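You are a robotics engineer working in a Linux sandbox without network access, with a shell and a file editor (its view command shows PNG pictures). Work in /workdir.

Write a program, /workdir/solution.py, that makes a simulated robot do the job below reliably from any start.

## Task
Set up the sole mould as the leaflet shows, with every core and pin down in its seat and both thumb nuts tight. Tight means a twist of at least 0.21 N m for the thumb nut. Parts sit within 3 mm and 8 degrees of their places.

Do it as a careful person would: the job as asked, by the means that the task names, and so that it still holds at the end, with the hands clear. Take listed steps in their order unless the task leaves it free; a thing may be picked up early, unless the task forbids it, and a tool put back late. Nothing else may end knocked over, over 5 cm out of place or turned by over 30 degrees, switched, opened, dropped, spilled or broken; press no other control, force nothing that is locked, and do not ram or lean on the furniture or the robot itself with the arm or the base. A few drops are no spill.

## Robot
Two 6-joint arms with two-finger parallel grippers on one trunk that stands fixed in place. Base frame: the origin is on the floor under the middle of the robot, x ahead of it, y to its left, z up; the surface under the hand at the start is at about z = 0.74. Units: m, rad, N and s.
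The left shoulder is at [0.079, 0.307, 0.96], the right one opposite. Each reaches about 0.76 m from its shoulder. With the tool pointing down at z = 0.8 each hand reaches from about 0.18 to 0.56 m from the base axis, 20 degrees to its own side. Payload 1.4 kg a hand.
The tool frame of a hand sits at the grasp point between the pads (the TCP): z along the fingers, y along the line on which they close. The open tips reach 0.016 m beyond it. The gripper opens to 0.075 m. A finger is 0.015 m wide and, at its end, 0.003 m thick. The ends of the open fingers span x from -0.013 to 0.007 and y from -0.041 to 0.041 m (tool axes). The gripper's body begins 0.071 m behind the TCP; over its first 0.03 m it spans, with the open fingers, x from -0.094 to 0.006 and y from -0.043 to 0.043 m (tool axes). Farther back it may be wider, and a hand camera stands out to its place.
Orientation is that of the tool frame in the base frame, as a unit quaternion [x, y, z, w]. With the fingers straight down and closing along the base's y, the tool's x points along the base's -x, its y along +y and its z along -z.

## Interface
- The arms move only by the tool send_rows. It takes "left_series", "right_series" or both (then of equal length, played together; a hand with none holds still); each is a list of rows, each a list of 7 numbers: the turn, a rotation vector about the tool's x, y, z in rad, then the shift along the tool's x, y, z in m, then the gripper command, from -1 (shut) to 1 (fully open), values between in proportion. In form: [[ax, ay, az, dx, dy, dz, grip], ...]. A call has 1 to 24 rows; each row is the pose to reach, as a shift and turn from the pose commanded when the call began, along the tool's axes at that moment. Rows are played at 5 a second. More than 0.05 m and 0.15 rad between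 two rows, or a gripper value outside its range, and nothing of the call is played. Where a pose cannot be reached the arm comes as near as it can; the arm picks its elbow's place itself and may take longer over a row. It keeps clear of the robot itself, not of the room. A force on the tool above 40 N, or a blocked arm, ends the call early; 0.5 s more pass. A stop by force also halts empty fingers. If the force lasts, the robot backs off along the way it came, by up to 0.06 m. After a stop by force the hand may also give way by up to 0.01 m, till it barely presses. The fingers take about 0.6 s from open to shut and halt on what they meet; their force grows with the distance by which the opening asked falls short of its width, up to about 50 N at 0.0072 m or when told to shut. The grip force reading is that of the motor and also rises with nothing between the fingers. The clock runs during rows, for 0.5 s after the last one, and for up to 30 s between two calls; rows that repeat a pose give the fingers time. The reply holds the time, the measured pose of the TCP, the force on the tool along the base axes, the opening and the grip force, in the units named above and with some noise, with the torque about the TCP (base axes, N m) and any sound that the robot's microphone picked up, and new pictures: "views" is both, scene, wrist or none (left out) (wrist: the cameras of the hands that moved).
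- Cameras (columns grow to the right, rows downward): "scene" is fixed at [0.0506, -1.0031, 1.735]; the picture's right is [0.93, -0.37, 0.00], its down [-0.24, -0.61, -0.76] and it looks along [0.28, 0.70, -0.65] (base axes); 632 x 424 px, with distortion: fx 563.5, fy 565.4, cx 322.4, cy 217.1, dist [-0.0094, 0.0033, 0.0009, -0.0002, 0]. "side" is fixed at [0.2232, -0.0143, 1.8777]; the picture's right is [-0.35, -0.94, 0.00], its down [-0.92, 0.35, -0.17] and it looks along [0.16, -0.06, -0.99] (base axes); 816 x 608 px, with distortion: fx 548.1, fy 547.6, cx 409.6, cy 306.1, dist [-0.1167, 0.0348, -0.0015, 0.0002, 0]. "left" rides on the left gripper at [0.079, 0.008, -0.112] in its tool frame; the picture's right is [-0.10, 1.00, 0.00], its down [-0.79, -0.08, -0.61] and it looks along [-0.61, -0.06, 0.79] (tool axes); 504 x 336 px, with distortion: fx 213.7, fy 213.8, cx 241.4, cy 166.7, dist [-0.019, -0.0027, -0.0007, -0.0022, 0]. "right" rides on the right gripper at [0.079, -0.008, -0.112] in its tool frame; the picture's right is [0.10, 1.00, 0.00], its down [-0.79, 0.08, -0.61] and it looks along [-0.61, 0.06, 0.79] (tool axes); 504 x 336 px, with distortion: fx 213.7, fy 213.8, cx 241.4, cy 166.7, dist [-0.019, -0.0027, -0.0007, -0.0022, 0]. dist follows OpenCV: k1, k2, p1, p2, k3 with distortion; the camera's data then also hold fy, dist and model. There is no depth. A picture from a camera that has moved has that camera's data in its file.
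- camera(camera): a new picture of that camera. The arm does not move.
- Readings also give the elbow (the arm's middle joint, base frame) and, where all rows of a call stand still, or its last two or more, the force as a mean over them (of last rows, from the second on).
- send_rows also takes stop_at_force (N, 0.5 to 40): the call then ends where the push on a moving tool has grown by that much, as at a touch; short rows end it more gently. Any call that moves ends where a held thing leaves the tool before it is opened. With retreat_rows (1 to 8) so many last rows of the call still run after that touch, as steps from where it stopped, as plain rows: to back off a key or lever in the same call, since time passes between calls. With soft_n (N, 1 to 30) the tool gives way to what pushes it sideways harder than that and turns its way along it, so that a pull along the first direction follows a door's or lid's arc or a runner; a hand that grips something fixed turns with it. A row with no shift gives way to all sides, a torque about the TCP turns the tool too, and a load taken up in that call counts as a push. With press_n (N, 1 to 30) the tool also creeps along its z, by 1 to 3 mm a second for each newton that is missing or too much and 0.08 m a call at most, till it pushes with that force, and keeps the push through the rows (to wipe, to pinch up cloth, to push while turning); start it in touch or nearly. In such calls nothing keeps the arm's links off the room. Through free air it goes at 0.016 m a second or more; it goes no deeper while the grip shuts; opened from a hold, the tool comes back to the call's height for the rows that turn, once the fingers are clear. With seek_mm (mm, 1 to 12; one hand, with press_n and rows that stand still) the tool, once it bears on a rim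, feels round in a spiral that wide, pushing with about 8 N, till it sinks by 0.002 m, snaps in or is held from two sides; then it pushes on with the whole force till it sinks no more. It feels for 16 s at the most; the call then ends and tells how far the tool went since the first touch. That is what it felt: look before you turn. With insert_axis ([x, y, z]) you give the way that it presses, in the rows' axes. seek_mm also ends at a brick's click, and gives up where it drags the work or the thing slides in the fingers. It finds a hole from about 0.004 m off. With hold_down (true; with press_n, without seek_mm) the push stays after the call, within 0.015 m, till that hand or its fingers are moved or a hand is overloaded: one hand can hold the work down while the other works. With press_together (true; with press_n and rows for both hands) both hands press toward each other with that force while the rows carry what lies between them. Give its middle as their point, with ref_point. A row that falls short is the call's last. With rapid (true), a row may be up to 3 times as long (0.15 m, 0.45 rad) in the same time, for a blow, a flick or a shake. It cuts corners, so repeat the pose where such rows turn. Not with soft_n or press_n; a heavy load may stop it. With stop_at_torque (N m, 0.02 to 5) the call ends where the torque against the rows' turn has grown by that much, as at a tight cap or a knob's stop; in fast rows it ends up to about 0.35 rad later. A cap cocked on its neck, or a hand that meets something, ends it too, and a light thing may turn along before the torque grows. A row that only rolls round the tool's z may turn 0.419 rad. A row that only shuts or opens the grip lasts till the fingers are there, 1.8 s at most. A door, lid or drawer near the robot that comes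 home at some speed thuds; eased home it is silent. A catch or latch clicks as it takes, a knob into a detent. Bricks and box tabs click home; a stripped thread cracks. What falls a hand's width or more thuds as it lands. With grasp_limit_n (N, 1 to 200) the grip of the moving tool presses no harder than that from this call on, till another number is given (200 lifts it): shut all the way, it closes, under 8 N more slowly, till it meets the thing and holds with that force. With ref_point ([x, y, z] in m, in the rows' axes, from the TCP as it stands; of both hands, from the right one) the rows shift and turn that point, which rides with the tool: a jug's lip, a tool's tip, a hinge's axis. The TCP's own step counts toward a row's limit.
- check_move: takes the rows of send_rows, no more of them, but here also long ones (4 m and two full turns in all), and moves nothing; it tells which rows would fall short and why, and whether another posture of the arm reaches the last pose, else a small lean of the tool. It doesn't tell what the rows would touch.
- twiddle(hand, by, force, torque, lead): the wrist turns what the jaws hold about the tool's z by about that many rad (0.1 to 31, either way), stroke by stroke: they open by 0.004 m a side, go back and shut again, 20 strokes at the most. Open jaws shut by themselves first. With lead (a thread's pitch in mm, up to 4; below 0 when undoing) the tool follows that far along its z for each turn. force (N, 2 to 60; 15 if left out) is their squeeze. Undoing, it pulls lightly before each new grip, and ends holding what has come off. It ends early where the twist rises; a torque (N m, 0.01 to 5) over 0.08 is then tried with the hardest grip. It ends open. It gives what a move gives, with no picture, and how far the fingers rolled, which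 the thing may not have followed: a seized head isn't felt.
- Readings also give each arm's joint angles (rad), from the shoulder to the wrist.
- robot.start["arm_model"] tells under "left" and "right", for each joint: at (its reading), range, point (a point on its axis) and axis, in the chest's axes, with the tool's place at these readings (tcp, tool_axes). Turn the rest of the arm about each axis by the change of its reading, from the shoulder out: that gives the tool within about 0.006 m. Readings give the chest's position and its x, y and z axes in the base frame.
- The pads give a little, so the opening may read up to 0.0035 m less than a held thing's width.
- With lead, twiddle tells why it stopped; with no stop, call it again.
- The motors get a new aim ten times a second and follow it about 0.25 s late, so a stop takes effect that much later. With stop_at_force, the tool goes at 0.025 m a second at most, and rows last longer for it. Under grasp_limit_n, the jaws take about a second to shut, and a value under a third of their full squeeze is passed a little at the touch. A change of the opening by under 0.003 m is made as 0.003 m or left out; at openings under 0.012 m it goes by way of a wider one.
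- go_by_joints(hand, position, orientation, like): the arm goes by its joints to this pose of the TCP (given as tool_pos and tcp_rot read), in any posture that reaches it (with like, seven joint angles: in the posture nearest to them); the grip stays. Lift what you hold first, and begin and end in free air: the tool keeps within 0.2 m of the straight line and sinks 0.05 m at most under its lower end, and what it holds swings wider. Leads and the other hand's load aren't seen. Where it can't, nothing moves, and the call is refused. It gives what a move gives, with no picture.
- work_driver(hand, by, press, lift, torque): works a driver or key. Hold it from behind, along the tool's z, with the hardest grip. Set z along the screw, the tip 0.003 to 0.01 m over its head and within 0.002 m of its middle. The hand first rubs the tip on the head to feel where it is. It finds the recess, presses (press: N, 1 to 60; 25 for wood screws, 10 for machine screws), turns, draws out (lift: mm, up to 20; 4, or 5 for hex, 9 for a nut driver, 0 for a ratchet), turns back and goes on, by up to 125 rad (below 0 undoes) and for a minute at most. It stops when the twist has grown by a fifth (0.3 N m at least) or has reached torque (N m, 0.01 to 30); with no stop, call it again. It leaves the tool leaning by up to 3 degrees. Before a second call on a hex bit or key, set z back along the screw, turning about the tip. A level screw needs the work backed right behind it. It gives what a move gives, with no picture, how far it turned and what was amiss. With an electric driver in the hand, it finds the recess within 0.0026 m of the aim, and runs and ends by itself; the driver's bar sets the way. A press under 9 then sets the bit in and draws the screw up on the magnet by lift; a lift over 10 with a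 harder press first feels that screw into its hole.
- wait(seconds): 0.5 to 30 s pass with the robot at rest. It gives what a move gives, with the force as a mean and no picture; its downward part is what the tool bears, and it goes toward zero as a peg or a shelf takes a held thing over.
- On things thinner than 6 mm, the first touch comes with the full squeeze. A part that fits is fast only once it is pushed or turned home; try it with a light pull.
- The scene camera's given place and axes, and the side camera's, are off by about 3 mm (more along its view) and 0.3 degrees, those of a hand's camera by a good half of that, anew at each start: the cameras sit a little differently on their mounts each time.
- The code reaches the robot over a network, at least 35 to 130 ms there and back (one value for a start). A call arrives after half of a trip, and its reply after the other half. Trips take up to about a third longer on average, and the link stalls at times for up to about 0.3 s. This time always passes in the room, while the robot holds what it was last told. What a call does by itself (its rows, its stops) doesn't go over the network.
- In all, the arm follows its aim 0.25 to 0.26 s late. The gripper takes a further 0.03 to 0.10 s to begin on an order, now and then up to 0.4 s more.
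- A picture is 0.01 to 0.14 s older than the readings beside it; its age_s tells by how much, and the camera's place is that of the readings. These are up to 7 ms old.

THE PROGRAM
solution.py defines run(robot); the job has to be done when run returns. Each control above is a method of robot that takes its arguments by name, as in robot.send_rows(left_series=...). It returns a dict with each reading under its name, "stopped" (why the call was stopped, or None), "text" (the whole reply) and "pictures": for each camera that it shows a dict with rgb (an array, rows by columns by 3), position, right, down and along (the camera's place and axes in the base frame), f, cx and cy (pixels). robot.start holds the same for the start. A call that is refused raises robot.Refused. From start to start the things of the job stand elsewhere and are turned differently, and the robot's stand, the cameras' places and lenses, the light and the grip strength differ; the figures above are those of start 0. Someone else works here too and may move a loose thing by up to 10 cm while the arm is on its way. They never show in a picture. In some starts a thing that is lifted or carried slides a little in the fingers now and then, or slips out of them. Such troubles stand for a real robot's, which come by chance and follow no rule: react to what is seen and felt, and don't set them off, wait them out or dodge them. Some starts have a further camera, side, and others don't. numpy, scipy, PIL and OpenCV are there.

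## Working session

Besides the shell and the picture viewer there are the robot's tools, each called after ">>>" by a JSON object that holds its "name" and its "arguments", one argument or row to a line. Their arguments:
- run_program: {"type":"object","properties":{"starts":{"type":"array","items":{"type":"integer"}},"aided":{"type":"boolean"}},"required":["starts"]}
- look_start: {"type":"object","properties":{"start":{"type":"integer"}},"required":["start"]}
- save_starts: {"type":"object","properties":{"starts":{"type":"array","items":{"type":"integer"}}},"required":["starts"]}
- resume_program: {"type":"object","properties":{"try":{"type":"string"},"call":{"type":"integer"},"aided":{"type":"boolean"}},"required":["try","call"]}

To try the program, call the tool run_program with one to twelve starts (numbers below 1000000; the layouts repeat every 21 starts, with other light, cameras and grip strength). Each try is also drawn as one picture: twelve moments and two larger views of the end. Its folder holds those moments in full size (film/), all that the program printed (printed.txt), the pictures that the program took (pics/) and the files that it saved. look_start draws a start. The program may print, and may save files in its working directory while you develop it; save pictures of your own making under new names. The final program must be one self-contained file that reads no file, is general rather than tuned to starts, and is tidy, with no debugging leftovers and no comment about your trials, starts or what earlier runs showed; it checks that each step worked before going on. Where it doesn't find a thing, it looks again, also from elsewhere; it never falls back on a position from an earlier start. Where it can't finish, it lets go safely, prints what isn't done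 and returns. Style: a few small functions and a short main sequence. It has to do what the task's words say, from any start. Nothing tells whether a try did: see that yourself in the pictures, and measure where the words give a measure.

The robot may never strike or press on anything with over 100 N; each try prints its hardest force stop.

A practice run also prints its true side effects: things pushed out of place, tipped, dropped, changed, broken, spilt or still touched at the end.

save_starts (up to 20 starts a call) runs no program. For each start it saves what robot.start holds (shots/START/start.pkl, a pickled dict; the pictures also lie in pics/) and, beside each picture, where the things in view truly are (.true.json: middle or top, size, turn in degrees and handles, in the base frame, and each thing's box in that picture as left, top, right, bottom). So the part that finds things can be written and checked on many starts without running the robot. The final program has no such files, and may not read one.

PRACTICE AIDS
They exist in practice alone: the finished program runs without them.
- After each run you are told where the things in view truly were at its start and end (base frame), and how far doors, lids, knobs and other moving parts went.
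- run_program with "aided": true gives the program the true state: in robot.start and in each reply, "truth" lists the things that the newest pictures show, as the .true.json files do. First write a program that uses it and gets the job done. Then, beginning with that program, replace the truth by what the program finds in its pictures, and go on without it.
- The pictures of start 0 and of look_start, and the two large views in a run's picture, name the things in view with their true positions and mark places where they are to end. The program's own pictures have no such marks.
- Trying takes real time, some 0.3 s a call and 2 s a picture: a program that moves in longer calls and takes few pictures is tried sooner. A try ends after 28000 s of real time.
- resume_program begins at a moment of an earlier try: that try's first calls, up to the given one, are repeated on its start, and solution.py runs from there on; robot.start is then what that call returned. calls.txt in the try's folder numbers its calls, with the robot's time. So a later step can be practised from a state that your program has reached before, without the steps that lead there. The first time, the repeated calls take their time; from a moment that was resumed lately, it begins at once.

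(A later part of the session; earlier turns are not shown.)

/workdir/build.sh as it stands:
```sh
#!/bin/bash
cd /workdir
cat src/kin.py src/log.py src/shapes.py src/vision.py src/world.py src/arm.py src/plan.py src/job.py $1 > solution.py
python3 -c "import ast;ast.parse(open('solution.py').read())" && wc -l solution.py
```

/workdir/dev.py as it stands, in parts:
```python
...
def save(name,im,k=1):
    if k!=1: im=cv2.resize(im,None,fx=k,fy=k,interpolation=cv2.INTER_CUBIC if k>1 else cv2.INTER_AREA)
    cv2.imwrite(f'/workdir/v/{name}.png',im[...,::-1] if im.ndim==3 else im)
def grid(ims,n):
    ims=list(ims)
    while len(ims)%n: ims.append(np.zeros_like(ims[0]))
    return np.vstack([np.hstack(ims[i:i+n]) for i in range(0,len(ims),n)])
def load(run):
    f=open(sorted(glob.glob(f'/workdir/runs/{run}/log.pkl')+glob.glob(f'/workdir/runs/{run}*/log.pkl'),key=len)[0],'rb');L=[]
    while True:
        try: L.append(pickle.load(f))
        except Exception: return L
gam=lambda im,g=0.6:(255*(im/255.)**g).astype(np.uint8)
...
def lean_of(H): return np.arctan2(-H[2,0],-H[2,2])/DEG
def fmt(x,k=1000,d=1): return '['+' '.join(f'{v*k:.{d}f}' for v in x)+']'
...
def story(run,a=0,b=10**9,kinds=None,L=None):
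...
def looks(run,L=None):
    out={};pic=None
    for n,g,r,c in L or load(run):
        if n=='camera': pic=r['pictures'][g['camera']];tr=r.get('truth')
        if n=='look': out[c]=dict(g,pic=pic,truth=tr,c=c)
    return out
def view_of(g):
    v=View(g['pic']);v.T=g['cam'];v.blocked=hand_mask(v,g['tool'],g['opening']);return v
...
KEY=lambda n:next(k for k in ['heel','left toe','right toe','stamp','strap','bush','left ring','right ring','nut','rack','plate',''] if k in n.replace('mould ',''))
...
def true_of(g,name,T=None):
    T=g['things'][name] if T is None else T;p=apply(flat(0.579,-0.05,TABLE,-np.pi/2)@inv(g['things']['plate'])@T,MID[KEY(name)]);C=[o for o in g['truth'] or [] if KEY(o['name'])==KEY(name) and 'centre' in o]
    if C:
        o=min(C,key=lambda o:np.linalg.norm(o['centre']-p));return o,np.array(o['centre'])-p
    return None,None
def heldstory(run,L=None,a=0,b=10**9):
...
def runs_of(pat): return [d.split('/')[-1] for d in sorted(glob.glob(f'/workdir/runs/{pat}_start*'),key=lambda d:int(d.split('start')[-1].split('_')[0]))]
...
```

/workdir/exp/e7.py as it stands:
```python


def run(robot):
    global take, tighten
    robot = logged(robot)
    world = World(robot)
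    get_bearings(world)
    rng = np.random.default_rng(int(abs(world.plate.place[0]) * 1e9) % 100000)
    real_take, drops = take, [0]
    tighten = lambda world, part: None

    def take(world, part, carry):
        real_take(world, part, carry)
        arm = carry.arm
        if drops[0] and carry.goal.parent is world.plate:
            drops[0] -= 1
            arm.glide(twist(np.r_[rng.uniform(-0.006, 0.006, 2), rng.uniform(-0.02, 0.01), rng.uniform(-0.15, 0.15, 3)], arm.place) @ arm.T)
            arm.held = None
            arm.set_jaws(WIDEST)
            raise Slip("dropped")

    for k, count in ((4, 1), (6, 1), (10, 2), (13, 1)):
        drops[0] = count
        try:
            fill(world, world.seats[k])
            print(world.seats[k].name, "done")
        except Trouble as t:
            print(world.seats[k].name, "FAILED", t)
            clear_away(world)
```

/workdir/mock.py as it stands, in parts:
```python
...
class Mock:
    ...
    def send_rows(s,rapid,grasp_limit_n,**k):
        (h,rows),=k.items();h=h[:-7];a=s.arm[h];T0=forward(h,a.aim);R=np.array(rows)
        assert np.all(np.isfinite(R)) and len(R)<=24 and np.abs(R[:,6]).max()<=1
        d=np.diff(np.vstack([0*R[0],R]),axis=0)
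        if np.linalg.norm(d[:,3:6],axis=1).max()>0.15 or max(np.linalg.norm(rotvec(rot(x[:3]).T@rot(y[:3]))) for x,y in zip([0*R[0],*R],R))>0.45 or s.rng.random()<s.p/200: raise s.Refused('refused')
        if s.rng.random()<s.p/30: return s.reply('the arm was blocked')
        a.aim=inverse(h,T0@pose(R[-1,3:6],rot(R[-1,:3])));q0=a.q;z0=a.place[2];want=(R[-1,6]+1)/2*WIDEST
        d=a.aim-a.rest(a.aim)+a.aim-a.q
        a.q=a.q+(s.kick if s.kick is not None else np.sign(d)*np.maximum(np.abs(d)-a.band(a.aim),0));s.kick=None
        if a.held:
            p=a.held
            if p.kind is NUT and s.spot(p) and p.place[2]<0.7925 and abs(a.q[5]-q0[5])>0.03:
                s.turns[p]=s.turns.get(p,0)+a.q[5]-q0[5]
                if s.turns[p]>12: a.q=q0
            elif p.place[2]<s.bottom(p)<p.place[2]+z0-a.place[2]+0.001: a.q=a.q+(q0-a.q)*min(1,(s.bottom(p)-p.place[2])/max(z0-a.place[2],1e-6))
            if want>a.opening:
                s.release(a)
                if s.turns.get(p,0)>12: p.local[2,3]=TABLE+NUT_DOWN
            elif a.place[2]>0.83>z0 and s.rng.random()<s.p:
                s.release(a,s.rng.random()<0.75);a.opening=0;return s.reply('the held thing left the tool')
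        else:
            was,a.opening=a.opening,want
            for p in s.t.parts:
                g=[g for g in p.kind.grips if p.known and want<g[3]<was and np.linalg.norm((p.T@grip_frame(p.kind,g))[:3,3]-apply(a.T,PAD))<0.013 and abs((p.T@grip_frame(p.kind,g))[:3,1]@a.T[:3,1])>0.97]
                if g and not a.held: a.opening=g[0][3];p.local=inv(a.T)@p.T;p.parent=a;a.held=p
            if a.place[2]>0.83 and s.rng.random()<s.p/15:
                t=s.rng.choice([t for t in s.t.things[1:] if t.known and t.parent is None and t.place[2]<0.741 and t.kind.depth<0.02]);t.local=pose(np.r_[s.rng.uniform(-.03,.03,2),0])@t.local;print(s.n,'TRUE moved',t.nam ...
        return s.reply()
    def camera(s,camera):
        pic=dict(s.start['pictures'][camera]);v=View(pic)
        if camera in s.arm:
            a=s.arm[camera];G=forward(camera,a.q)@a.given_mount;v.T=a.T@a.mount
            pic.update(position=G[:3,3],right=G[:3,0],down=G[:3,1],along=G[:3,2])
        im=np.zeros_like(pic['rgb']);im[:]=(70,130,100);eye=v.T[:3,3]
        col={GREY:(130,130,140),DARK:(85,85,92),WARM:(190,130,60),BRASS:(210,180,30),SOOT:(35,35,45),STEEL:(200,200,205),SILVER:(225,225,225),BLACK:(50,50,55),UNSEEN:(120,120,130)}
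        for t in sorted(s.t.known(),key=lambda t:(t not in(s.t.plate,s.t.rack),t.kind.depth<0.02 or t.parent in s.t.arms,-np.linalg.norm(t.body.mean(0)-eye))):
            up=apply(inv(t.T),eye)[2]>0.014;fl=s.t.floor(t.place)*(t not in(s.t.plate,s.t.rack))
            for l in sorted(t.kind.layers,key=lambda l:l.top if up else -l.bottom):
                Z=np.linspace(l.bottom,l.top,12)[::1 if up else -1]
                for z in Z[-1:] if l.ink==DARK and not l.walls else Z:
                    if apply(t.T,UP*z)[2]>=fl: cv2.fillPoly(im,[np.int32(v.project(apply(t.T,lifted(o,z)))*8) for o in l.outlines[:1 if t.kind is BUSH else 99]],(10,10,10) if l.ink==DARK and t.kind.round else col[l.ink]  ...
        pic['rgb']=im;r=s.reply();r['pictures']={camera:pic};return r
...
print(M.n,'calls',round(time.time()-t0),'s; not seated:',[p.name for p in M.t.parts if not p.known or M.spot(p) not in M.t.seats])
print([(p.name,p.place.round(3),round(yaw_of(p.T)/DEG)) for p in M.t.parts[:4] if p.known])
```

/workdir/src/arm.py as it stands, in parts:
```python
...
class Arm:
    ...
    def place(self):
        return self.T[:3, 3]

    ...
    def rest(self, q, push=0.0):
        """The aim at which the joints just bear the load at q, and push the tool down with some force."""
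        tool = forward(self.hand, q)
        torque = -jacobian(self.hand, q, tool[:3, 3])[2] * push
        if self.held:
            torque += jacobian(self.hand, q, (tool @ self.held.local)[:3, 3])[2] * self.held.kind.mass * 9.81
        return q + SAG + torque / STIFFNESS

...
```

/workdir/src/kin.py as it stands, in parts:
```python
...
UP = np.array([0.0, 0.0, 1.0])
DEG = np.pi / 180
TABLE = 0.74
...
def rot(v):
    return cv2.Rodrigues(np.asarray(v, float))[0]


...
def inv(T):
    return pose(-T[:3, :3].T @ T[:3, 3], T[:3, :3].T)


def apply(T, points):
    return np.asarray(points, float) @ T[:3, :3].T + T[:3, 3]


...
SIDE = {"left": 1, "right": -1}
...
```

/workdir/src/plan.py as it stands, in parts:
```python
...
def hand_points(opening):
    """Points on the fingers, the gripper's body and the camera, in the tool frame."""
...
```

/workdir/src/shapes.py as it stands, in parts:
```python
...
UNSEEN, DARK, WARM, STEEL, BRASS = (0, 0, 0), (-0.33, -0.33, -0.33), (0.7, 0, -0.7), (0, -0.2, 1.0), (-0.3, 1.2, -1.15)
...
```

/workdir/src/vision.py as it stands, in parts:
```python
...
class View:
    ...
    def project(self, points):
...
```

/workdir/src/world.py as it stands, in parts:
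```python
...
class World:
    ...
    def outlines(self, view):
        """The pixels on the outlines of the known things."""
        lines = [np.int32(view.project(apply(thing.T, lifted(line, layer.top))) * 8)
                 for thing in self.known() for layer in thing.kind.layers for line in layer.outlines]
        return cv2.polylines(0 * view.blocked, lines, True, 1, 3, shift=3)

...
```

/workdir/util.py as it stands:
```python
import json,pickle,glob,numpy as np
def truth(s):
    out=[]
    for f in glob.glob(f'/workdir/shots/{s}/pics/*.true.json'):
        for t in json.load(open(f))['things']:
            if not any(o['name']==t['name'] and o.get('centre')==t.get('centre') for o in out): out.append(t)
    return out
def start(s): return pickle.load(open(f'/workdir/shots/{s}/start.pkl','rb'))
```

View /workdir/v/m.png

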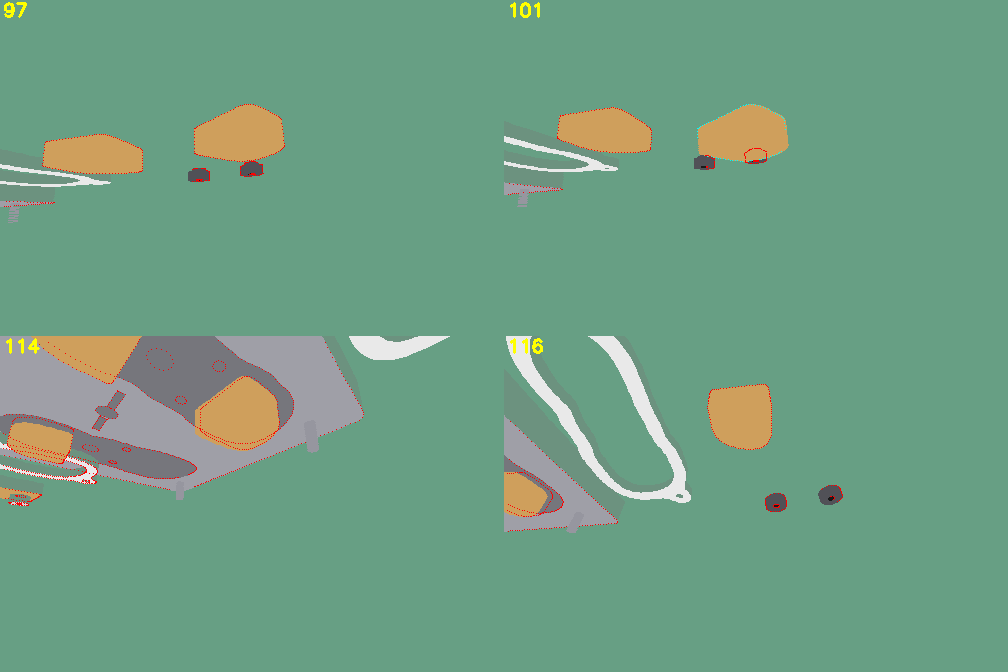

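```bash
cd /workdir; python3 - <<'E'
s=open('mock.py').read()
s=s.replace("        d=a.aim-a.rest(a.aim)+a.aim-a.q\n","        d=(a.aim-a.rest(a.q))*(not a.held or want<=a.opening)\n")
s=s.replace("t.kind.depth<0.02 or t.parent in s.t.arms","t.kind.depth<0.02 or t.parent in s.t.arms or t.place[2]>0.76")
s=s.replace("for z in Z[-1:] if l.ink==DARK and not l.walls else Z:","for z in Z[-1:] if (l.ink==DARK or not t.kind.round) and not l.walls else Z:").replace("if apply(t.T,UP*z)[2]>=fl:","if apply(t.T,UP*z)[2]>=fl-1e-4:")
s=s.replace("(10,10,10) if l.ink==DARK and t.kind.round","(30,30,30) if l.ink==DARK and len(l.outlines[0])==16")
s=s[:s.rindex('print([(p.name')]
open('mock.py','w').write(s)
E
export OMP_NUM_THREADS=1; (timeout 560 python3 mock.py 0 0 0 2>&1 | tail -12 > /tmp/m1) & timeout 560 python3 mock.py 8 2 0.2 2>&1 | tail -24; wait; cat /tmp/m1; ./build.sh exp/e7.py
```

```text
266 TRUE fall right strap pin of the left sole [ 0.53  -0.45   0.766] 1
269 trouble right strap pin of the left sole it slipped out of the fingers  
275 found right strap pin of the left sole  None 1
346 trouble right strap pin of the left sole it doesn't go into its seat  
359 trouble right strap pin of the left sole it is not where it was  
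366 found right strap pin of the left sole  None 1
379 trouble right strap pin of the left sole it slipped out of the fingers  
385 found right strap pin of the left sole  None 1
459 trouble right strap pin of the left sole it doesn't go into its seat  
462 trouble right strap pin of the left sole it slipped out of the fingers  
468 found right strap pin of the left sole  pin rack 0
644 trouble left ring it doesn't go into its seat  
661 trouble left ring the jaws didn't close on it  
668 found left ring  None 0
715 trouble left ring it doesn't go into its seat  
769 trouble left ring it doesn't go into its seat  
823 trouble left ring it doesn't go into its seat  
877 trouble left ring it doesn't go into its seat  
897 trouble left ring it slipped out of the fingers  
903 found left ring  None 0
Stopped at the left ring: it slipped out of the fingers. Not done: left ring, right ring, left thumb nut, right thumb nut.
904 calls 155 s; not seated: ['left ring', 'right ring', 'left thumb nut', 'right thumb nut']
167 found left size stamp  None 0
175 trouble left size stamp it is not where it was  
193 found left size stamp  None 2
205 trouble left size stamp it is not where it was  
212 found left size stamp  None 2
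214 trouble left size stamp it is not where it was  
220 found left size stamp  None 2
239 trouble left size stamp it is not where it was  
245 found left size stamp  None 1
313 trouble left size stamp it doesn't go into its seat  
Stopped at the left size stamp: it doesn't go into its seat. Not done: left size stamp, right size stamp, left strap pin of the left sole, right strap pin of the left sole, left strap pin of the right sole, right strap pin of the right sole, sprue bush, left ring, right ring, left thumb nut, right thumb nut.
321 calls 179 s; not seated: ['left size stamp', 'right size stamp', 'left strap pin of the left sole', 'right strap pin of the left sole', 'left strap pin of the right sole', 'right strap pin of the right sole', 'sprue bush', 'left ring', 'right ring', 'left thumb nut', 'right thumb nut']
1717 solution.py
```

>>> {"name": "run_program", "arguments": {
  "starts": [2,6,8,12,17,19],
  "aided": true
}}

```text
start 2: the program ran to its end; ended at 993 s after 842 calls; force stops 0; side effects: none; picture: runs/016_start2/film.png
truly, at the start (base frame, m): heel core middle [0.424, 0.265, 0.75], turned -90.0 degrees; left toe core middle [0.579, 0.392, 0.749], turned -57.0 degrees; size stamp middle [0.402, -0.382, 0.761], turned -99.0 degrees; strap pin middle [0.445, -0.389, 0.761], turned -99.0 degrees; strap pin middle [0.439, -0.429, 0.761], turned -99.0 degrees; left mould ring middle [0.581, 0.153, 0.749], turned -93.0 degrees; heel core middle [0.441, 0.355, 0.75], turned -55.0 degrees; right toe core middle [0.585, 0.273, 0.749], turned -90.0 degrees; size stamp middle [0.395, -0.422, 0.761], turned -99.0 degrees; strap pin middle [0.484, -0.396, 0.761], turned -99.0 degrees; strap pin middle [0.478, -0.435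, 0.761], turned -99.0 degrees; right mould ring middle [0.491, -0.256, 0.749], turned -90.0 degrees; sprue bush middle [0.523, -0.423, 0.76], turned -99.0 degrees; thumb nut middle [0.72, 0.307, 0.747], turned -90.0 degrees; thumb nut middle [0.712, 0.382, 0.747], turned -98.0 degrees; pin rack middle [0.46, -0.412, 0.75], turned -99.0 degrees
truly, at the end (base frame, m): heel core middle [0.424, 0.265, 0.75], turned -90.0 degrees; left toe core middle [0.579, 0.392, 0.749], turned -57.0 degrees; size stamp middle [0.302, -0.348, 0.749], turned -179.0 degrees; strap pin middle [0.446, -0.389, 0.761], turned -99.0 degrees; strap pin middle [0.35, -0.002, 0.746], turned 45.0 degrees; left mould ring middle [0.581, 0.153, 0.749], turned -93.0 degrees; heel core middle [0.441, 0.355, 0.75], turned -55.0 degrees; right toe core middle [0.585, 0.273, 0.749], turned -90.0 degrees; size stamp middle [0.395, -0.421, 0.761], turned -100.0 degrees; strap pin middle [0.485, -0.396, 0.761], turned -102.0 degrees; strap pin middle [0.478, -0.435, 0.761], turned -100.0 degrees; right mould ring middle [0.491, -0.256, 0.749], turned -90.0 degrees; sprue bush middle [0.555, -0.05, 0.772], turned -146.0 degrees; thumb nut middle [0.72, 0.307, 0.747], turned -90.0 degrees; thumb nut middle [0.477, 0.019, 0.799], turned 175.0 degrees; pin rack middle [0.46, -0.412, 0.75], turned -100.0 degrees
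left size stamp FAILED the hand can't be lined up
left strap pin of the left sole FAILED the hand can't be lined up
sprue bush done
left thumb nut done

start 6: the program ran to its end; ended at 962 s after 547 calls; force stops 0; side effects: none; picture: runs/016_start6/film.png
truly, at the start (base frame, m): heel core middle [0.41, 0.268, 0.75], turned -99.0 degrees; left toe core middle [0.574, 0.384, 0.749], turned -88.0 degrees; size stamp middle [0.496, -0.457, 0.761], turned -63.0 degrees; strap pin middle [0.535, -0.436, 0.761], turned -63.0 degrees; strap pin middle [0.553, -0.472, 0.761], turned -63.0 degrees; left mould ring middle [0.526, 0.177, 0.749], turned -90.0 degrees; heel core middle [0.459, 0.367, 0.75], turned -43.0 degrees; right toe core middle [0.575, 0.305, 0.749], turned -109.0 degrees; size stamp middle [0.514, -0.492, 0.761], turned -63.0 degrees; strap pin middle [0.571, -0.418, 0.761], turned -63.0 degrees; strap pin middle [0.589, -0.454, 0.761], turned -63.0 degrees; right mould ring middle [0.46, -0.266, 0.749], turned -112.0 degrees; sprue bush middle [0.617, -0.417, 0.76], turned -63.0 degrees; thumb nut middle [0.692, 0.298, 0.747], turned -83.0 degrees; thumb nut middle [0.663, 0.397, 0.747], turned -81.0 degrees; pin rack middle [0.56, -0.446, 0.75], turned -63.0 degrees
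truly, at the end (base frame, m): heel core middle [0.41, 0.268, 0.75], turned -99.0 degrees; left toe core middle [0.574, 0.384, 0.749], turned -88.0 degrees; size stamp middle [0.509, -0.469, 0.769], turned -2.0 degrees; strap pin middle [0.587, 0.039, 0.773], turned 11.0 degrees; strap pin middle [0.567, -0.47, 0.761], turned -67.0 degrees; left mould ring middle [0.526, 0.177, 0.749], turned -90.0 degrees; heel core middle [0.459, 0.367, 0.75], turned -43.0 degrees; right toe core middle [0.575, 0.305, 0.749], turned -109.0 degrees; size stamp middle [0.527, -0.49, 0.761], turned -64.0 degrees; strap pin middle [0.585, -0.417, 0.761], turned -59.0 degrees; strap pin middle [0.602, -0.453, 0.761], turned -63.0 degrees; right mould ring middle [0.46, -0.266, 0.749], turned -112.0 degrees; sprue bush middle [0.555, -0.05, 0.772], turned -174.0 degrees; thumb nut middle [0.343, -0.035, 0.747], turned 140.0 degrees; thumb nut middle [0.663, 0.397, 0.747], turned -81.0 degrees; pin rack middle [0.574, -0.444, 0.75], turned -64.0 degrees
left size stamp FAILED no grip reaches it
left strap pin of the left sole done
sprue bush done
left thumb nut FAILED the hand can't be lined up

start 8: the program ran to its end; ended at 1028 s after 446 calls; force stops 0; side effects: none; picture: runs/016_start8/film.png
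truly, at the start (base frame, m): heel core middle [0.357, 0.202, 0.75], turned -88.0 degrees; left toe core middle [0.598, 0.416, 0.749], turned -97.0 degrees; size stamp middle [0.487, -0.429, 0.761], turned -63.0 degrees; strap pin middle [0.526, -0.409, 0.761], turned -63.0 degrees; strap pin middle [0.544, -0.445, 0.761], turned -63.0 degrees; left mould ring middle [0.546, 0.158, 0.749], turned -91.0 degrees; heel core middle [0.477, 0.404, 0.75], turned -85.0 degrees; right toe core middle [0.576, 0.311, 0.749], turned -94.0 degrees; size stamp middle [0.505, -0.465, 0.761], turned -63.0 degrees; strap pin middle [0.562, -0.391, 0.761], turned -63.0 degrees; strap pin middle [0.58, -0.426, 0.761], turned -63.0 degrees; right mould ring middle [0.538, -0.273, 0.749], turned -90.0 degrees; sprue bush middle [0.608, -0.389, 0.76], turned -63.0 degrees; thumb nut middle [0.747, 0.301, 0.747], turned -76.0 degrees; thumb nut middle [0.696, 0.262, 0.747], turned -94.0 degrees; pin rack middle [0.551, -0.419, 0.75], turned -63.0 degrees
truly, at the end (base frame, m): heel core middle [0.357, 0.202, 0.75], turned -88.0 degrees; left toe core middle [0.598, 0.416, 0.749], turned -97.0 degrees; size stamp middle [0.561, 0.019, 0.773], turned -60.0 degrees; strap pin middle [0.54, -0.412, 0.766], turned -99.0 degrees; strap pin middle [0.542, -0.446, 0.761], turned -64.0 degrees; left mould ring middle [0.545, 0.157, 0.749], turned -92.0 degrees; heel core middle [0.477, 0.404, 0.75], turned -85.0 degrees; right toe core middle [0.576, 0.311, 0.749], turned -94.0 degrees; size stamp middle [0.502, -0.464, 0.761], turned -66.0 degrees; strap pin middle [0.561, -0.393, 0.761], turned -65.0 degrees; strap pin middle [0.578, -0.429, 0.761], turned -66.0 degrees; right mould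 ring middle [0.538, -0.273, 0.749], turned -90.0 degrees; sprue bush middle [0.616, -0.411, 0.773], turned 11.0 degrees; thumb nut middle [0.747, 0.301, 0.747], turned -76.0 degrees; thumb nut middle [0.637, 0.208, 0.752], turned -97.0 degrees; pin rack middle [0.55, -0.42, 0.75], turned -65.0 degrees
left size stamp done
left strap pin of the left sole FAILED no grip reaches it
sprue bush FAILED it is nowhere to be seen
left thumb nut FAILED it is nowhere to be seen

start 12: the program ran to its end; ended at 744 s after 549 calls; force stops 0; side effects: none; picture: runs/016_start12/film.png
truly, at the start (base frame, m): heel core middle [0.39, 0.225, 0.75], turned -136.0 degrees; left toe core middle [0.58, 0.396, 0.749], turned -53.0 degrees; size stamp middle [0.472, -0.393, 0.761], turned -120.0 degrees; strap pin middle [0.51, -0.416, 0.761], turned -120.0 degrees; strap pin middle [0.49, -0.45, 0.761], turned -120.0 degrees; left mould ring middle [0.567, 0.16, 0.749], turned -84.0 degrees; heel core middle [0.415, 0.384, 0.75], turned -96.0 degrees; right toe core middle [0.553, 0.28, 0.749], turned -82.0 degrees; size stamp middle [0.452, -0.428, 0.761], turned -120.0 degrees; strap pin middle [0.545, -0.436, 0.761], turned -120.0 degrees; strap pin middle [0.525, -0.47, 0.761], turned -120.0 degrees; right mould ring middle [0.592, -0.242, 0.749], turned -99.0 degrees; sprue bush middle [0.571, -0.474, 0.76], turned -120.0 degrees; thumb nut middle [0.684, 0.258, 0.747], turned -91.0 degrees; thumb nut middle [0.654, 0.32, 0.747], turned -52.0 degrees; pin rack middle [0.516, -0.442, 0.75], turned -120.0 degrees
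truly, at the end (base frame, m): heel core middle [0.39, 0.225, 0.75], turned -136.0 degrees; left toe core middle [0.58, 0.396, 0.749], turned -53.0 degrees; size stamp middle [0.357, -0.002, 0.748], turned 45.0 degrees; strap pin middle [0.511, -0.413, 0.761], turned -121.0 degrees; strap pin middle [0.587, 0.039, 0.773], turned -110.0 degrees; left mould ring middle [0.568, 0.158, 0.749], turned -86.0 degrees; heel core middle [0.415, 0.384, 0.75], turned -96.0 degrees; right toe core middle [0.553, 0.28, 0.749], turned -82.0 degrees; size stamp middle [0.452, -0.425, 0.761], turned -122.0 degrees; strap pin middle [0.545, -0.433, 0.761], turned -121.0 degrees; strap pin middle [0.525, -0.467, 0.761], turned -121.0 degrees; right mould ring middle [0.592, -0.242, 0.749], turned -99.0 degrees; sprue bush middle [0.555, -0.05, 0.772], turned -80.0 degrees; thumb nut middle [0.684, 0.258, 0.747], turned -91.0 degrees; thumb nut middle [0.477, 0.019, 0.799], turned -6.0 degrees; pin rack middle [0.516, -0.439, 0.75], turned -121.0 degrees
left size stamp FAILED the hand can't be lined up
left strap pin of the left sole done
sprue bush done
left thumb nut done

start 17: the program ran to its end; ended at 1434 s after 932 calls; force stops 0; side effects: none; picture: runs/016_start17/film.png
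truly, at the start (base frame, m): heel core middle [0.42, 0.189, 0.75], turned -136.0 degrees; left toe core middle [0.584, 0.392, 0.749], turned -79.0 degrees; size stamp middle [0.364, -0.416, 0.761], turned -81.0 degrees; strap pin middle [0.408, -0.409, 0.761], turned -81.0 degrees; strap pin middle [0.414, -0.449, 0.761], turned -81.0 degrees; left mould ring middle [0.616, 0.164, 0.749], turned -94.0 degrees; heel core middle [0.376, 0.276, 0.75], turned -100.0 degrees; right toe core middle [0.548, 0.292, 0.749], turned -99.0 degrees; size stamp middle [0.37, -0.456, 0.761], turned -81.0 degrees; strap pin middle [0.447, -0.403, 0.761], turned -81.0 degrees; strap pin middle [0.453, -0.442, 0.761], turned -81.0 degrees; right mould ring middle [0.587, -0.252, 0.749], turned -88.0 degrees; sprue bush middle [0.492, -0.416, 0.76], turned -81.0 degrees; thumb nut middle [0.615, 0.278, 0.747], turned -108.0 degrees; thumb nut middle [0.694, 0.265, 0.747], turned -108.0 degrees; pin rack middle [0.429, -0.426, 0.75], turned -81.0 degrees
truly, at the end (base frame, m): heel core middle [0.42, 0.189, 0.75], turned -136.0 degrees; left toe core middle [0.584, 0.392, 0.749], turned -79.0 degrees; size stamp middle [0.354, 0.001, 0.748], turned -135.0 degrees; strap pin middle [0.364, -0.089, 0.746], turned 45.0 degrees; strap pin middle [0.413, -0.448, 0.761], turned -82.0 degrees; left mould ring middle [0.616, 0.164, 0.749], turned -94.0 degrees; heel core middle [0.376, 0.276, 0.75], turned -100.0 degrees; right toe core middle [0.548, 0.292, 0.749], turned -99.0 degrees; size stamp middle [0.37, -0.455, 0.761], turned -82.0 degrees; strap pin middle [0.447, -0.403, 0.761], turned -81.0 degrees; strap pin middle [0.453, -0.442, 0.761], turned -81.0 degrees; right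 mould ring middle [0.587, -0.252, 0.749], turned -88.0 degrees; sprue bush middle [0.497, -0.415, 0.768], turned -108.0 degrees; thumb nut middle [0.477, 0.019, 0.799], turned 115.0 degrees; thumb nut middle [0.694, 0.265, 0.747], turned -108.0 degrees; pin rack middle [0.428, -0.426, 0.75], turned -82.0 degrees
left size stamp FAILED the hand can't be lined up
left strap pin of the left sole FAILED the hand can't be lined up
sprue bush FAILED it is nowhere to be seen
left thumb nut done

start 19: the program ran to its end; ended at 437 s after 226 calls; force stops 0; side effects: none; picture: runs/016_start19/film.png
truly, at the start (base frame, m): heel core middle [0.404, 0.191, 0.75], turned -84.0 degrees; left toe core middle [0.571, 0.389, 0.749], turned -78.0 degrees; size stamp middle [0.428, -0.455, 0.761], turned -73.0 degrees; strap pin middle [0.47, -0.442, 0.761], turned -73.0 degrees; strap pin middle [0.482, -0.48, 0.761], turned -73.0 degrees; left mould ring middle [0.592, 0.154, 0.749], turned -84.0 degrees; heel core middle [0.468, 0.265, 0.75], turned -60.0 degrees; right toe core middle [0.577, 0.283, 0.749], turned -105.0 degrees; size stamp middle [0.44, -0.493, 0.761], turned -73.0 degrees; strap pin middle [0.508, -0.43, 0.761], turned -73.0 degrees; strap pin middle [0.52, -0.468, 0.761], turned -73.0 degrees; right mould ring middle [0.544, -0.316, 0.749], turned -89.0 degrees; sprue bush middle [0.554, -0.437, 0.76], turned -73.0 degrees; thumb nut middle [0.694, 0.262, 0.747], turned -87.0 degrees; thumb nut middle [0.756, 0.26, 0.747], turned -63.0 degrees; pin rack middle [0.493, -0.456, 0.75], turned -73.0 degrees
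truly, at the end (base frame, m): heel core middle [0.404, 0.191, 0.75], turned -84.0 degrees; left toe core middle [0.571, 0.389, 0.749], turned -78.0 degrees; size stamp middle [0.418, -0.423, 0.755], turned 88.0 degrees; strap pin middle [0.587, 0.039, 0.773], turned 24.0 degrees; strap pin middle [0.481, -0.479, 0.761], turned -73.0 degrees; left mould ring middle [0.592, 0.154, 0.749], turned -84.0 degrees; heel core middle [0.468, 0.265, 0.75], turned -60.0 degrees; right toe core middle [0.577, 0.283, 0.749], turned -105.0 degrees; size stamp middle [0.439, -0.492, 0.761], turned -74.0 degrees; strap pin middle [0.508, -0.429, 0.761], turned -73.0 degrees; strap pin middle [0.519, -0.468, 0.761], turned -73.0 degrees; right mould ring middle [0.544, -0.316, 0.749], turned -89.0 degrees; sprue bush middle [0.555, -0.05, 0.772], turned -23.0 degrees; thumb nut middle [0.477, 0.019, 0.799], turned 178.0 degrees; thumb nut middle [0.756, 0.26, 0.747], turned -63.0 degrees; pin rack middle [0.493, -0.455, 0.75], turned -73.0 degrees
left size stamp FAILED no grip reaches it
left strap pin of the left sole done
sprue bush done
left thumb nut done
```

```bash
cd /workdir; cat >> dev.py <<'E'
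def recov(pat):
    for run in runs_of(pat) or [pat]:
        L=load(run);out='';tr=None;last=None;things=None
        for n,g,r,c in L:
            if n=='camera' and g['camera'] in SIDE: tr=r.get('truth')
            if n=='look': things=g['things']
            t=None
            if n=='trouble': t=g['text'].split('): ')[-1].replace('it is ','').replace('the hand ','')[:16];t=('\n  '+KEY(g['thing'])+' ' if t=='dropped' else '')+t
            if n=='found':
                o,d=true_of(dict(things=things,truth=tr),g['thing'],g['T']) if tr else (None,None)
                t=f"FOUND {g['spot'] or ''} t{np.arccos(np.clip(g['T'][2,2],-1,1))/DEG:.0f}"+(f"/{o['tilt']} {fmt(d,1000,0)}" if o else '')
            if n=='plan': t=f"plan {g['hand'][0]}{np.arctan2(-g['hold'][2,0],-g['hold'][2,2])/DEG:.0f}{'F' if g['final'] else ''}"
            if n in('took','lowered','drag'): t=n[:3]
            if t and t!=last: out+=f'|{c} {t}'
            last=t or last
        print(run,out[:1500])
E
python3 - <<'E'
exec(open('dev.py').read())
recov('016')
E
```

```text
016_start2 |31 plan r34F|39 too|44 
  stamp dropped|50 FOUND  t90/90 [0 -0 1]|50 plan r47|78 can't be lined u|78 plan r47|107 can't be lined u|107 plan r47|136 can't be lined u|136 plan r47|165 can't be lined u|165 plan r47|194 can't be lined u|194 plan r47|223 can't be lined u|223 plan r47|252 can't be lined u|252 plan r47|281 can't be lined u|281 plan r47|310 can't be lined u|310 plan r47|339 can't be lined u|339 plan r47|368 can't be lined u|370 plan r43F|378 too|383 
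  strap dropped|389 FOUND  t90/90 [-0 0 0]|389 plan r89|397 too|406 plan r48|434 can't be lined u|434 plan r48|463 can't be lined u|463 plan r48|492 can't be lined u|492 plan r48|521 can't be lined u|521 plan r48|550 can't be lined u|550 plan r48|579 can't be lined u|579 plan r48|608 can't be lined u|608 plan r48|637 can't be lined u|637 plan r48|666 can't be lined u|666 plan r48|695 can't be lined u|695 plan r48|724 can't be lined u|726 plan r28F|734 too|739 
  bush dropped|745 FOUND  t40/40 [-0 0 -0]|745 plan r-27F|753 too|758 
  bush dropped|764 FOUND  t40/41 [-1 -0 -0]|764 plan r-27F|772 too|786 low|791 dra|802 plan l31F|810 too|815 
  nut dropped|821 FOUND  t0/0 [1 -2 -1]|821 plan l28F|829 too|837 low
016_start6 |31 plan r34F|39 too|44 
  stamp dropped|50 FOUND  t90/88 [-0 1 -0]|50 no grip reaches |51 plan r42F|59 too|64 
  strap dropped|70 FOUND  t0/0 [1 -1 0]|70 plan r42F|78 too|90 low|95 plan r28F|103 too|108 
  bush dropped|114 FOUND  t40/41 [-1 -0 -0]|114 plan r46F|136 too|141 
  bush dropped|155 FOUND  t90/90 [-0 -0 0]|155 plan r121|164 too|174 plan r50|182 too|192 low|206 plan r31F|214 too|226 low|231 plan l42|244 too|253 plan l16F|261 too|266 it slipped out o|273 FOUND  t180/180 [0 0 -1]|273 plan r137|277 not where it was|284 FOUND  t180/180 [0 0 -1]|284 plan r137|312 can't be lined u|312 plan r137|341 can't be lined u|341 plan l137|371 can't be lined u|371 plan l137|400 can't be lined u|400 plan l137|429 can't be lined u|429 plan l137|458 can't be lined u|458 plan l137|487 can't be lined u|487 plan l137|516 can't be lined u|516 plan l137|545 can't be lined u
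016_start8 |27 plan r34F|40 too|45 
  stamp dropped|51 FOUND  t90/91 [-0 0 1]|51 plan r44|77 too|87 low|92 plan r1|100 too|112 low|159 it doesn't go in|167 low|185 it doesn't sit i|191 FOUND pin rack t0/0 [4 -0 1]|191 plan r34F|199 too|211 low|216 plan r43F|226 too|231 
  strap dropped|237 FOUND  t90/90 [-0 -0 0]|237 no grip reaches |238 plan r28F|246 too|251 
  bush dropped|257 FOUND  t40/40 [-5 7 -0]|257 plan r-26F|259 not where it was|265 FOUND  t40/40 [0 1 -0]|265 plan r55F|273 too|278 
  bush dropped|348 nowhere to be se|349 plan l40F|357 too|362 
  nut dropped|445 nowhere to be se
016_start12 |31 plan r31F|39 too|44 
  stamp dropped|50 FOUND  t90/91 [-0 0 1]|50 plan r91|58 too|67 plan r47|95 can't be lined u|95 plan r47|124 can't be lined u|124 plan r47|153 can't be lined u|153 plan r47|182 can't be lined u|182 plan r47|211 can't be lined u|211 plan r47|240 can't be lined u|240 plan r47|269 can't be lined u|269 plan r47|298 can't be lined u|298 plan r47|327 can't be lined u|327 plan r47|356 can't be lined u|358 plan r40F|374 too|379 
  strap dropped|385 FOUND pin rack t0/0 [-0 0 0]|385 plan r40F|393 too|407 low|412 plan r25F|420 too|425 
  bush dropped|431 FOUND  t0/0 [0 0 0]|431 plan r25F|439 too|444 
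  bush dropped|450 FOUND  t0/0 [-1 1 0]|450 plan r25F|458 too|468 low|473 plan l34F|484 too|489 
  nut dropped|495 FOUND  t0/0 [-1 -1 -0]|495 plan l25F|523 can't be lined u|523 plan l25F|534 too|544 low
016_start17 |31 plan r34F|39 too|44 
  stamp dropped|50 FOUND  t90/90 [0 -1 1]|50 plan r89|58 too|67 plan r48|95 can't be lined u|95 plan r48|124 can't be lined u|124 plan r48|153 can't be lined u|153 plan r48|182 can't be lined u|182 plan r48|211 can't be lined u|211 plan r48|240 can't be lined u|240 plan r48|269 can't be lined u|269 plan r48|298 can't be lined u|298 plan r48|327 can't be lined u|327 plan r48|356 can't be lined u|358 plan r42F|366 too|371 
  strap dropped|377 FOUND  t90/90 [-1 -0 0]|377 plan r100|385 too|394 plan r47|422 can't be lined u|422 plan r47|451 can't be lined u|451 plan r47|480 can't be lined u|480 plan r47|509 can't be lined u|509 plan r47|538 can't be lined u|538 plan r47|567 can't be lined u|567 plan r47|596 can't be lined u|596 plan r47|625 can't be lined u|625 plan r47|654 can't be lined u|654 plan r47|683 can't be lined u|683 plan r47|712 can't be lined u|714 plan r25F|722 too|727 
  bush dropped|819 nowhere to be se|820 plan l22F|828 too|833 
  nut dropped|839 FOUND  t180/180 [0 -0 -1]|839 plan l-136|847 too|855 it slipped out o|863 FOUND  t90/0 [1 4 -7]|863 plan l44|866 not where it was|872 FOUND  t0/0 [-1 1 -0]|872 plan l1F|880 too|914 low
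016_start19 |27 plan r34F|40 too|45 
  stamp dropped|51 FOUND  t180/180 [1 -0 0]|51 no grip reaches |52 plan r40F|60 too|65 
  strap dropped|71 FOUND  t0/0 [1 0 0]|71 plan r40F|81 too|93 low|98 plan r25F|106 too|111 
  bush dropped|117 FOUND  t40/40 [1 0 -0]|117 plan r46F|131 too|136 
  bush dropped|142 FOUND  t40/40 [-1 1 -0]|142 plan r43F|150 too|158 low|163 plan l45F|176 too|181 
  nut dropped|187 FOUND  t90/90 [0 -0 -0]|187 dra|201 FOUND  t0/0 [0 -0 -0]|201 plan l16F|209 too|221 low
```

```bash
cd /workdir; python3 - <<'E'
exec(open('dev.py').read())
for run,c1 in (('016_start2',78),('016_start2',434),('016_start12',95),('016_start17',95),('016_start17',422),('016_start6',312),('016_start6',371),('016_start12',523),('016_start8',75),('016_start6',181)):
    L=load(run)
    tr=[g['error'] for n,g,r,c in L if n=='trim' and c1-24<c<=c1];st=[g for n,g,r,c in L if n=='state' and c1-24<c<c1]
    T=st[-1]['tool'];P=apply(T,hand_points(0.035));B=P[apply(inv(T),P)[:,2]<-0.06]
    print(run,c1,'lean',round(lean_of(rot([0,0,-np.arctan2(-T[0,1],T[1,1])])@T[:3,:3])),'tip',fmt([P[:80,2].min()-TABLE]),'body',fmt([B[:,2].min()-TABLE]),fmt(tr[0],1000,0),fmt(tr[-1],1000,0),'q',fmt(st[-1]['q'],1,2))
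E
```

```text
016_start2 78 lean -43 tip [13.2] body [13.4] [0 2 -10 1 -4 -1] [-0 2 -10 -6 -5 -1] q [-0.68 0.89 0.33 0.95 0.52 0.71]
016_start2 434 lean -42 tip [10.8] body [14.5] [-0 0 -8 10 -6 2] [-1 -0 -8 9 3 -5] q [1.15 1.16 -0.36 1.11 -0.69 -1.11]
016_start12 95 lean -43 tip [11.4] body [12.9] [1 -1 -9 0 -4 -7] [-0 -1 -10 -0 -7 -3] q [1.15 1.14 -0.31 1.05 -0.66 -1.04]
016_start17 95 lean -42 tip [10.3] body [14.1] [-0 -1 -7 -0 -2 -4] [-1 -4 -8 -5 5 -7] q [1.15 1.18 -0.40 1.12 -0.64 -1.08]
016_start17 422 lean -44 tip [15.0] body [13.5] [-1 -2 -11 2 -2 0] [-1 -3 -12 11 5 -4] q [1.04 0.93 0.14 0.77 -0.71 -1.20]
016_start6 312 lean -43 tip [13.0] body [13.4] [-1 -1 -10 3 -2 4] [-1 -1 -10 -1 -3 -6] q [0.35 0.96 0.09 0.75 0.74 1.33]
016_start6 371 lean -43 tip [11.4] body [11.9] [-2 1 -8 -0 -4 -2] [-3 5 -9 2 -1 16] q [-1.20 1.10 -0.25 0.91 0.74 1.33]
016_start12 523 lean 26 tip [14.0] body [59.3] [-2 1 -10 -1 8 2] [-5 1 -10 -2 17 -1] q [-0.10 1.14 -0.62 0.65 0.03 -0.12]
016_start8 75 lean -46 tip [32.2] body [10.5] [1 1 -4 -2 -10 -4] [1 3 -5 1 -1 -1] q [-0.72 1.05 -0.14 0.74 0.82 1.21]
016_start6 181 lean -40 tip [7.2] body [14.7] [-0 -2 -1 5 4 -0] [1 1 1 2 -3 22] q [1.15 1.14 -0.32 1.06 -0.64 -1.10]
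```

```bash
cd /workdir; ls runs/016_start12/film; python3 - <<'E'
import cv2,glob
f=sorted(glob.glob('/workdir/runs/016_start12/film/*'));im=cv2.imread(f[3]);print(im.shape)
cv2.imwrite('/workdir/v/f.png',im)
E
```

```text
00_0s.png
01_28s.png
02_56s.png
03_99s.png
04_144s.png
05_179s.png
06_224s.png
07_277s.png
08_344s.png
09_477s.png
10_601s.png
11_744s.png
(400, 640, 3)
```

View /workdir/v/f.png

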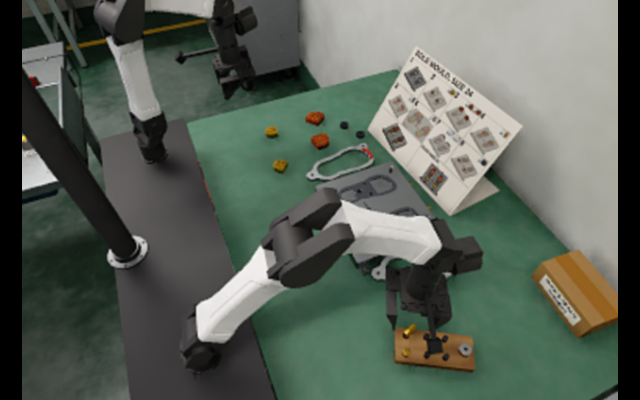

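```bash
cd /workdir; python3 - <<'E'
exec(open('dev.py').read())
ims=[]
for run,a in (('016_start8',278),('016_start17',727),('016_start8',362)):
    L=load(run);story(run,a,a+7,'option detect',L);A=looks(run,L)
    for c in [c for c in A if a<c<=a+8]:
        g=A[c];v=view_of(g);o=min([o for o in g['truth'] if KEY(o['name'])==('nut' if a==362 else 'bush')],key=lambda o:o['centre'][0]);at=v.project(np.array(o['centre']))
        ims.append(cv2.resize(cv2.getRectSubPix(gam(g['pic']['rgb'],0.8),(80,80),tuple(map(float,at))),None,fx=2.5,fy=2.5,interpolation=cv2.INTER_CUBIC))
    print(o)
save('b',grid(ims,6))
L=load('016_start8');heldstory('016_start8',L,76,190);story('016_start8',76,190,'pushed sits',L)
E
```

```text
284 detect thing=sprue bush T=[660.7 -436.8 753.0] yaw -124 tilt 90.0 score=0.614
284 detect thing=sprue bush T=[619.4 -398.5 773.0] yaw 9 tilt 90.0 score=0.634
284 detect thing=sprue bush T=[619.4 -398.5 773.0] yaw 9 tilt 90.0 score=0.638
284 option thing=sprue bush T=[612.1 -393.2 746.0] yaw -64 tilt 0.0 spot=pin rack scores=[-380.0 -530.2 -287.4] lengths=[130.1 112.0 127.4]
284 option thing=sprue bush T=[557.6 -51.8 758.0] yaw -90 tilt 0.0 spot=plate scores=[-450.0 -450.0 -450.0] lengths=[0.0 0.0 0.0]
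284 option thing=sprue bush T=[660.7 -436.8 753.0] yaw -124 tilt 90.0 spot=None scores=[-429.6 129.4 -507.6] lengths=[102.3 82.3 76.3]
284 option thing=sprue bush T=[619.4 -398.5 773.0] yaw 9 tilt 90.0 spot=None scores=[12.9 34.0 151.0] lengths=[113.4 106.6 107.8]
284 option thing=sprue bush T=[619.4 -398.5 773.0] yaw 9 tilt 90.0 spot=None scores=[-7.1 32.1 145.8] lengths=[111.3 106.6 110.1]
{'name': 'sprue bush', 'centre': [0.616, -0.411, 0.773], 'size': [0.026, 0.026, 0.028], 'yaw': 11.0, 'tilt': 90, 'foot_top_z': [0.758, 0.788]}
733 detect thing=sprue bush T=[491.5 -418.2 757.6] yaw 110 tilt 40.0 score=0.687
733 detect thing=sprue bush T=[491.2 -416.7 757.6] yaw 104 tilt 40.0 score=0.668
733 detect thing=sprue bush T=[510.4 -425.7 757.6] yaw -150 tilt 40.0 score=0.628
733 option thing=sprue bush T=[494.2 -414.9 746.0] yaw -81 tilt 0.0 spot=pin rack scores=[-260.0 -390.2 -306.9] lengths=[128.2 127.5 126.9]
733 option thing=sprue bush T=[555.5 -48.7 758.0] yaw -90 tilt 0.0 spot=plate scores=[-450.0 -450.0 -450.0] lengths=[0.0 0.0 0.0]
733 option thing=sprue bush T=[491.5 -418.2 757.6] yaw 110 tilt 40.0 spot=None scores=[240.9 -172.7 17.0] lengths=[101.2 104.0 98.8]
733 option thing=sprue bush T=[491.2 -416.7 757.6] yaw 104 tilt 40.0 spot=None scores=[231.2 -129.4 33.7] lengths=[98.3 104.9 97.3]
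733 option thing=sprue bush T=[510.4 -425.7 757.6] yaw -150 tilt 40.0 spot=None scores=[193.9 -171.8 -210.1] lengths=[99.5 90.3 98.8]
{'name': 'sprue bush', 'centre': [0.497, -0.415, 0.768], 'size': [0.026, 0.026, 0.028], 'yaw': -108.0, 'tilt': 40, 'foot_top_z': [0.746, 0.791]}
362 heard thud
365 detect thing=left thumb nut T=[784.8 -104.0 754.4] yaw -179 tilt 90.0 score=0.87
365 detect thing=left thumb nut T=[784.9 -86.8 754.4] yaw -3 tilt 90.0 score=0.839
365 detect thing=left thumb nut T=[640.8 256.0 754.4] yaw -90 tilt 90.0 score=0.761
365 detect thing=left thumb nut T=[786.7 -52.3 754.4] yaw -9 tilt 90.0 score=0.826
365 detect thing=left thumb nut T=[599.9 378.2 754.4] yaw 164 tilt 90.0 score=0.779
365 detect thing=left thumb nut T=[788.5 -53.0 754.4] yaw -20 tilt 90.0 score=0.758
366 detect thing=left thumb nut T=[810.1 194.0 754.4] yaw 92 tilt 90.0 score=0.923
366 detect thing=left thumb nut T=[797.4 -74.4 754.4] yaw 154 tilt 90.0 score=0.802
366 detect thing=left thumb nut T=[829.9 193.7 754.4] yaw -93 tilt 90.0 score=0.865
366 detect thing=left thumb nut T=[749.1 504.9 754.4] yaw 178 tilt 90.0 score=0.862
366 detect thing=left thumb nut T=[801.3 -74.0 754.4] yaw 177 tilt 90.0 score=0.821
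366 detect thing=left thumb nut T=[750.0 525.1 754.4] yaw -2 tilt 90.0 score=0.826
366 detect thing=left thumb nut T=[754.3 524.6 754.4] yaw -28 tilt 90.0 score=0.8
366 detect thing=left thumb nut T=[745.3 507.4 754.4] yaw 152 tilt 90.0 score=0.757
366 detect thing=left thumb nut T=[793.7 -71.4 754.4] yaw 127 tilt 90.0 score=0.772
366 detect thing=left thumb nut T=[740.8 509.4 754.4] yaw 120 tilt 90.0 score=0.8
366 detect thing=left thumb nut T=[802.3 -56.1 754.4] yaw -4 tilt 90.0 score=0.767
366 detect thing=left thumb nut T=[808.8 190.9 754.4] yaw 114 tilt 90.0 score=0.777
366 detect thing=left thumb nut T=[757.1 518.8 754.4] yaw -60 tilt 90.0 score=0.75
366 detect thing=left thumb nut T=[827.8 189.6 754.4] yaw -119 tilt 90.0 score=0.769
366 detect thing=left thumb nut T=[514.2 497.1 754.4] yaw 28 tilt 90.0 score=0.794
366 detect thing=left thumb nut T=[812.5 198.4 754.4] yaw 61 tilt 90.0 score=0.772
368 detect thing=left thumb nut T=[638.7 208.1 740.0] yaw -0 tilt 0.0 score=0.75
{'name': 'thumb nut', 'centre': [0.637, 0.208, 0.752], 'size': [0.03, 0.03, 0.015], 'yaw': -97.0, 'tilt': 42, 'foot_top_z': [0.735, 0.769]}

left size stamp: 79 [-0.6 -1.0 -0.9] t90/90 | 82 [-0.1 0.7 1.6] t1/1 | 102 [5.0 -1.8 0.6] t0/0 | 105 [2.3 -5.2 -0.0] t0/0 | 118 [2.2 -5.0 2.1] t0/0 | 127 [2.2 -6.3 -1.7] t0/0 | 138 [2.4 -3.9 2.8] t0/0 | 153 [2.1 -6.7 -3.0] t0/0 | 162 [6.7 -2.3 -1.8] t1/0 | 173 [3.9 -0.9 1.9] t0/1 | 
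89 pushed thing=left size stamp error=[1.0 -0.1 1.1 -11.6 -13.1 7.8] gap=-0.000944
92 sits thing=left size stamp share=0.841 gap=-0.000445
114 pushed thing=left size stamp error=[0.1 -0.1 -13.9 -16.9 -6.6 37.5] gap=0.014
123 pushed thing=left size stamp error=[0.6 -0.9 -12.5 -26.8 -4.0 27.3] gap=0.0127
134 pushed thing=left size stamp error=[-0.9 -0.0 -15.1 -19.4 -1.2 47.9] gap=0.0152
145 pushed thing=left size stamp error=[0.9 -0.7 -11.2 -32.2 -11.0 18.7] gap=0.0114
147 pushed thing=left size stamp error=[0.8 -0.8 -11.1 -38.7 -6.3 16.5] gap=0.0114
149 pushed thing=left size stamp error=[0.5 -0.7 -10.9 -41.9 -2.0 15.9] gap=0.0112
158 pushed thing=left size stamp error=[-1.6 0.1 -16.8 -24.8 2.0 -3.4] gap=0.017
169 pushed thing=left size stamp error=[-1.6 0.9 -16.7 0.8 -7.8 49.0] gap=0.0168
182 pushed thing=left size stamp error=[0.0 0.1 0.7 -6.9 -17.7 19.7] gap=-0.000553
185 sits thing=left size stamp share=0.648 gap=0.00578
```

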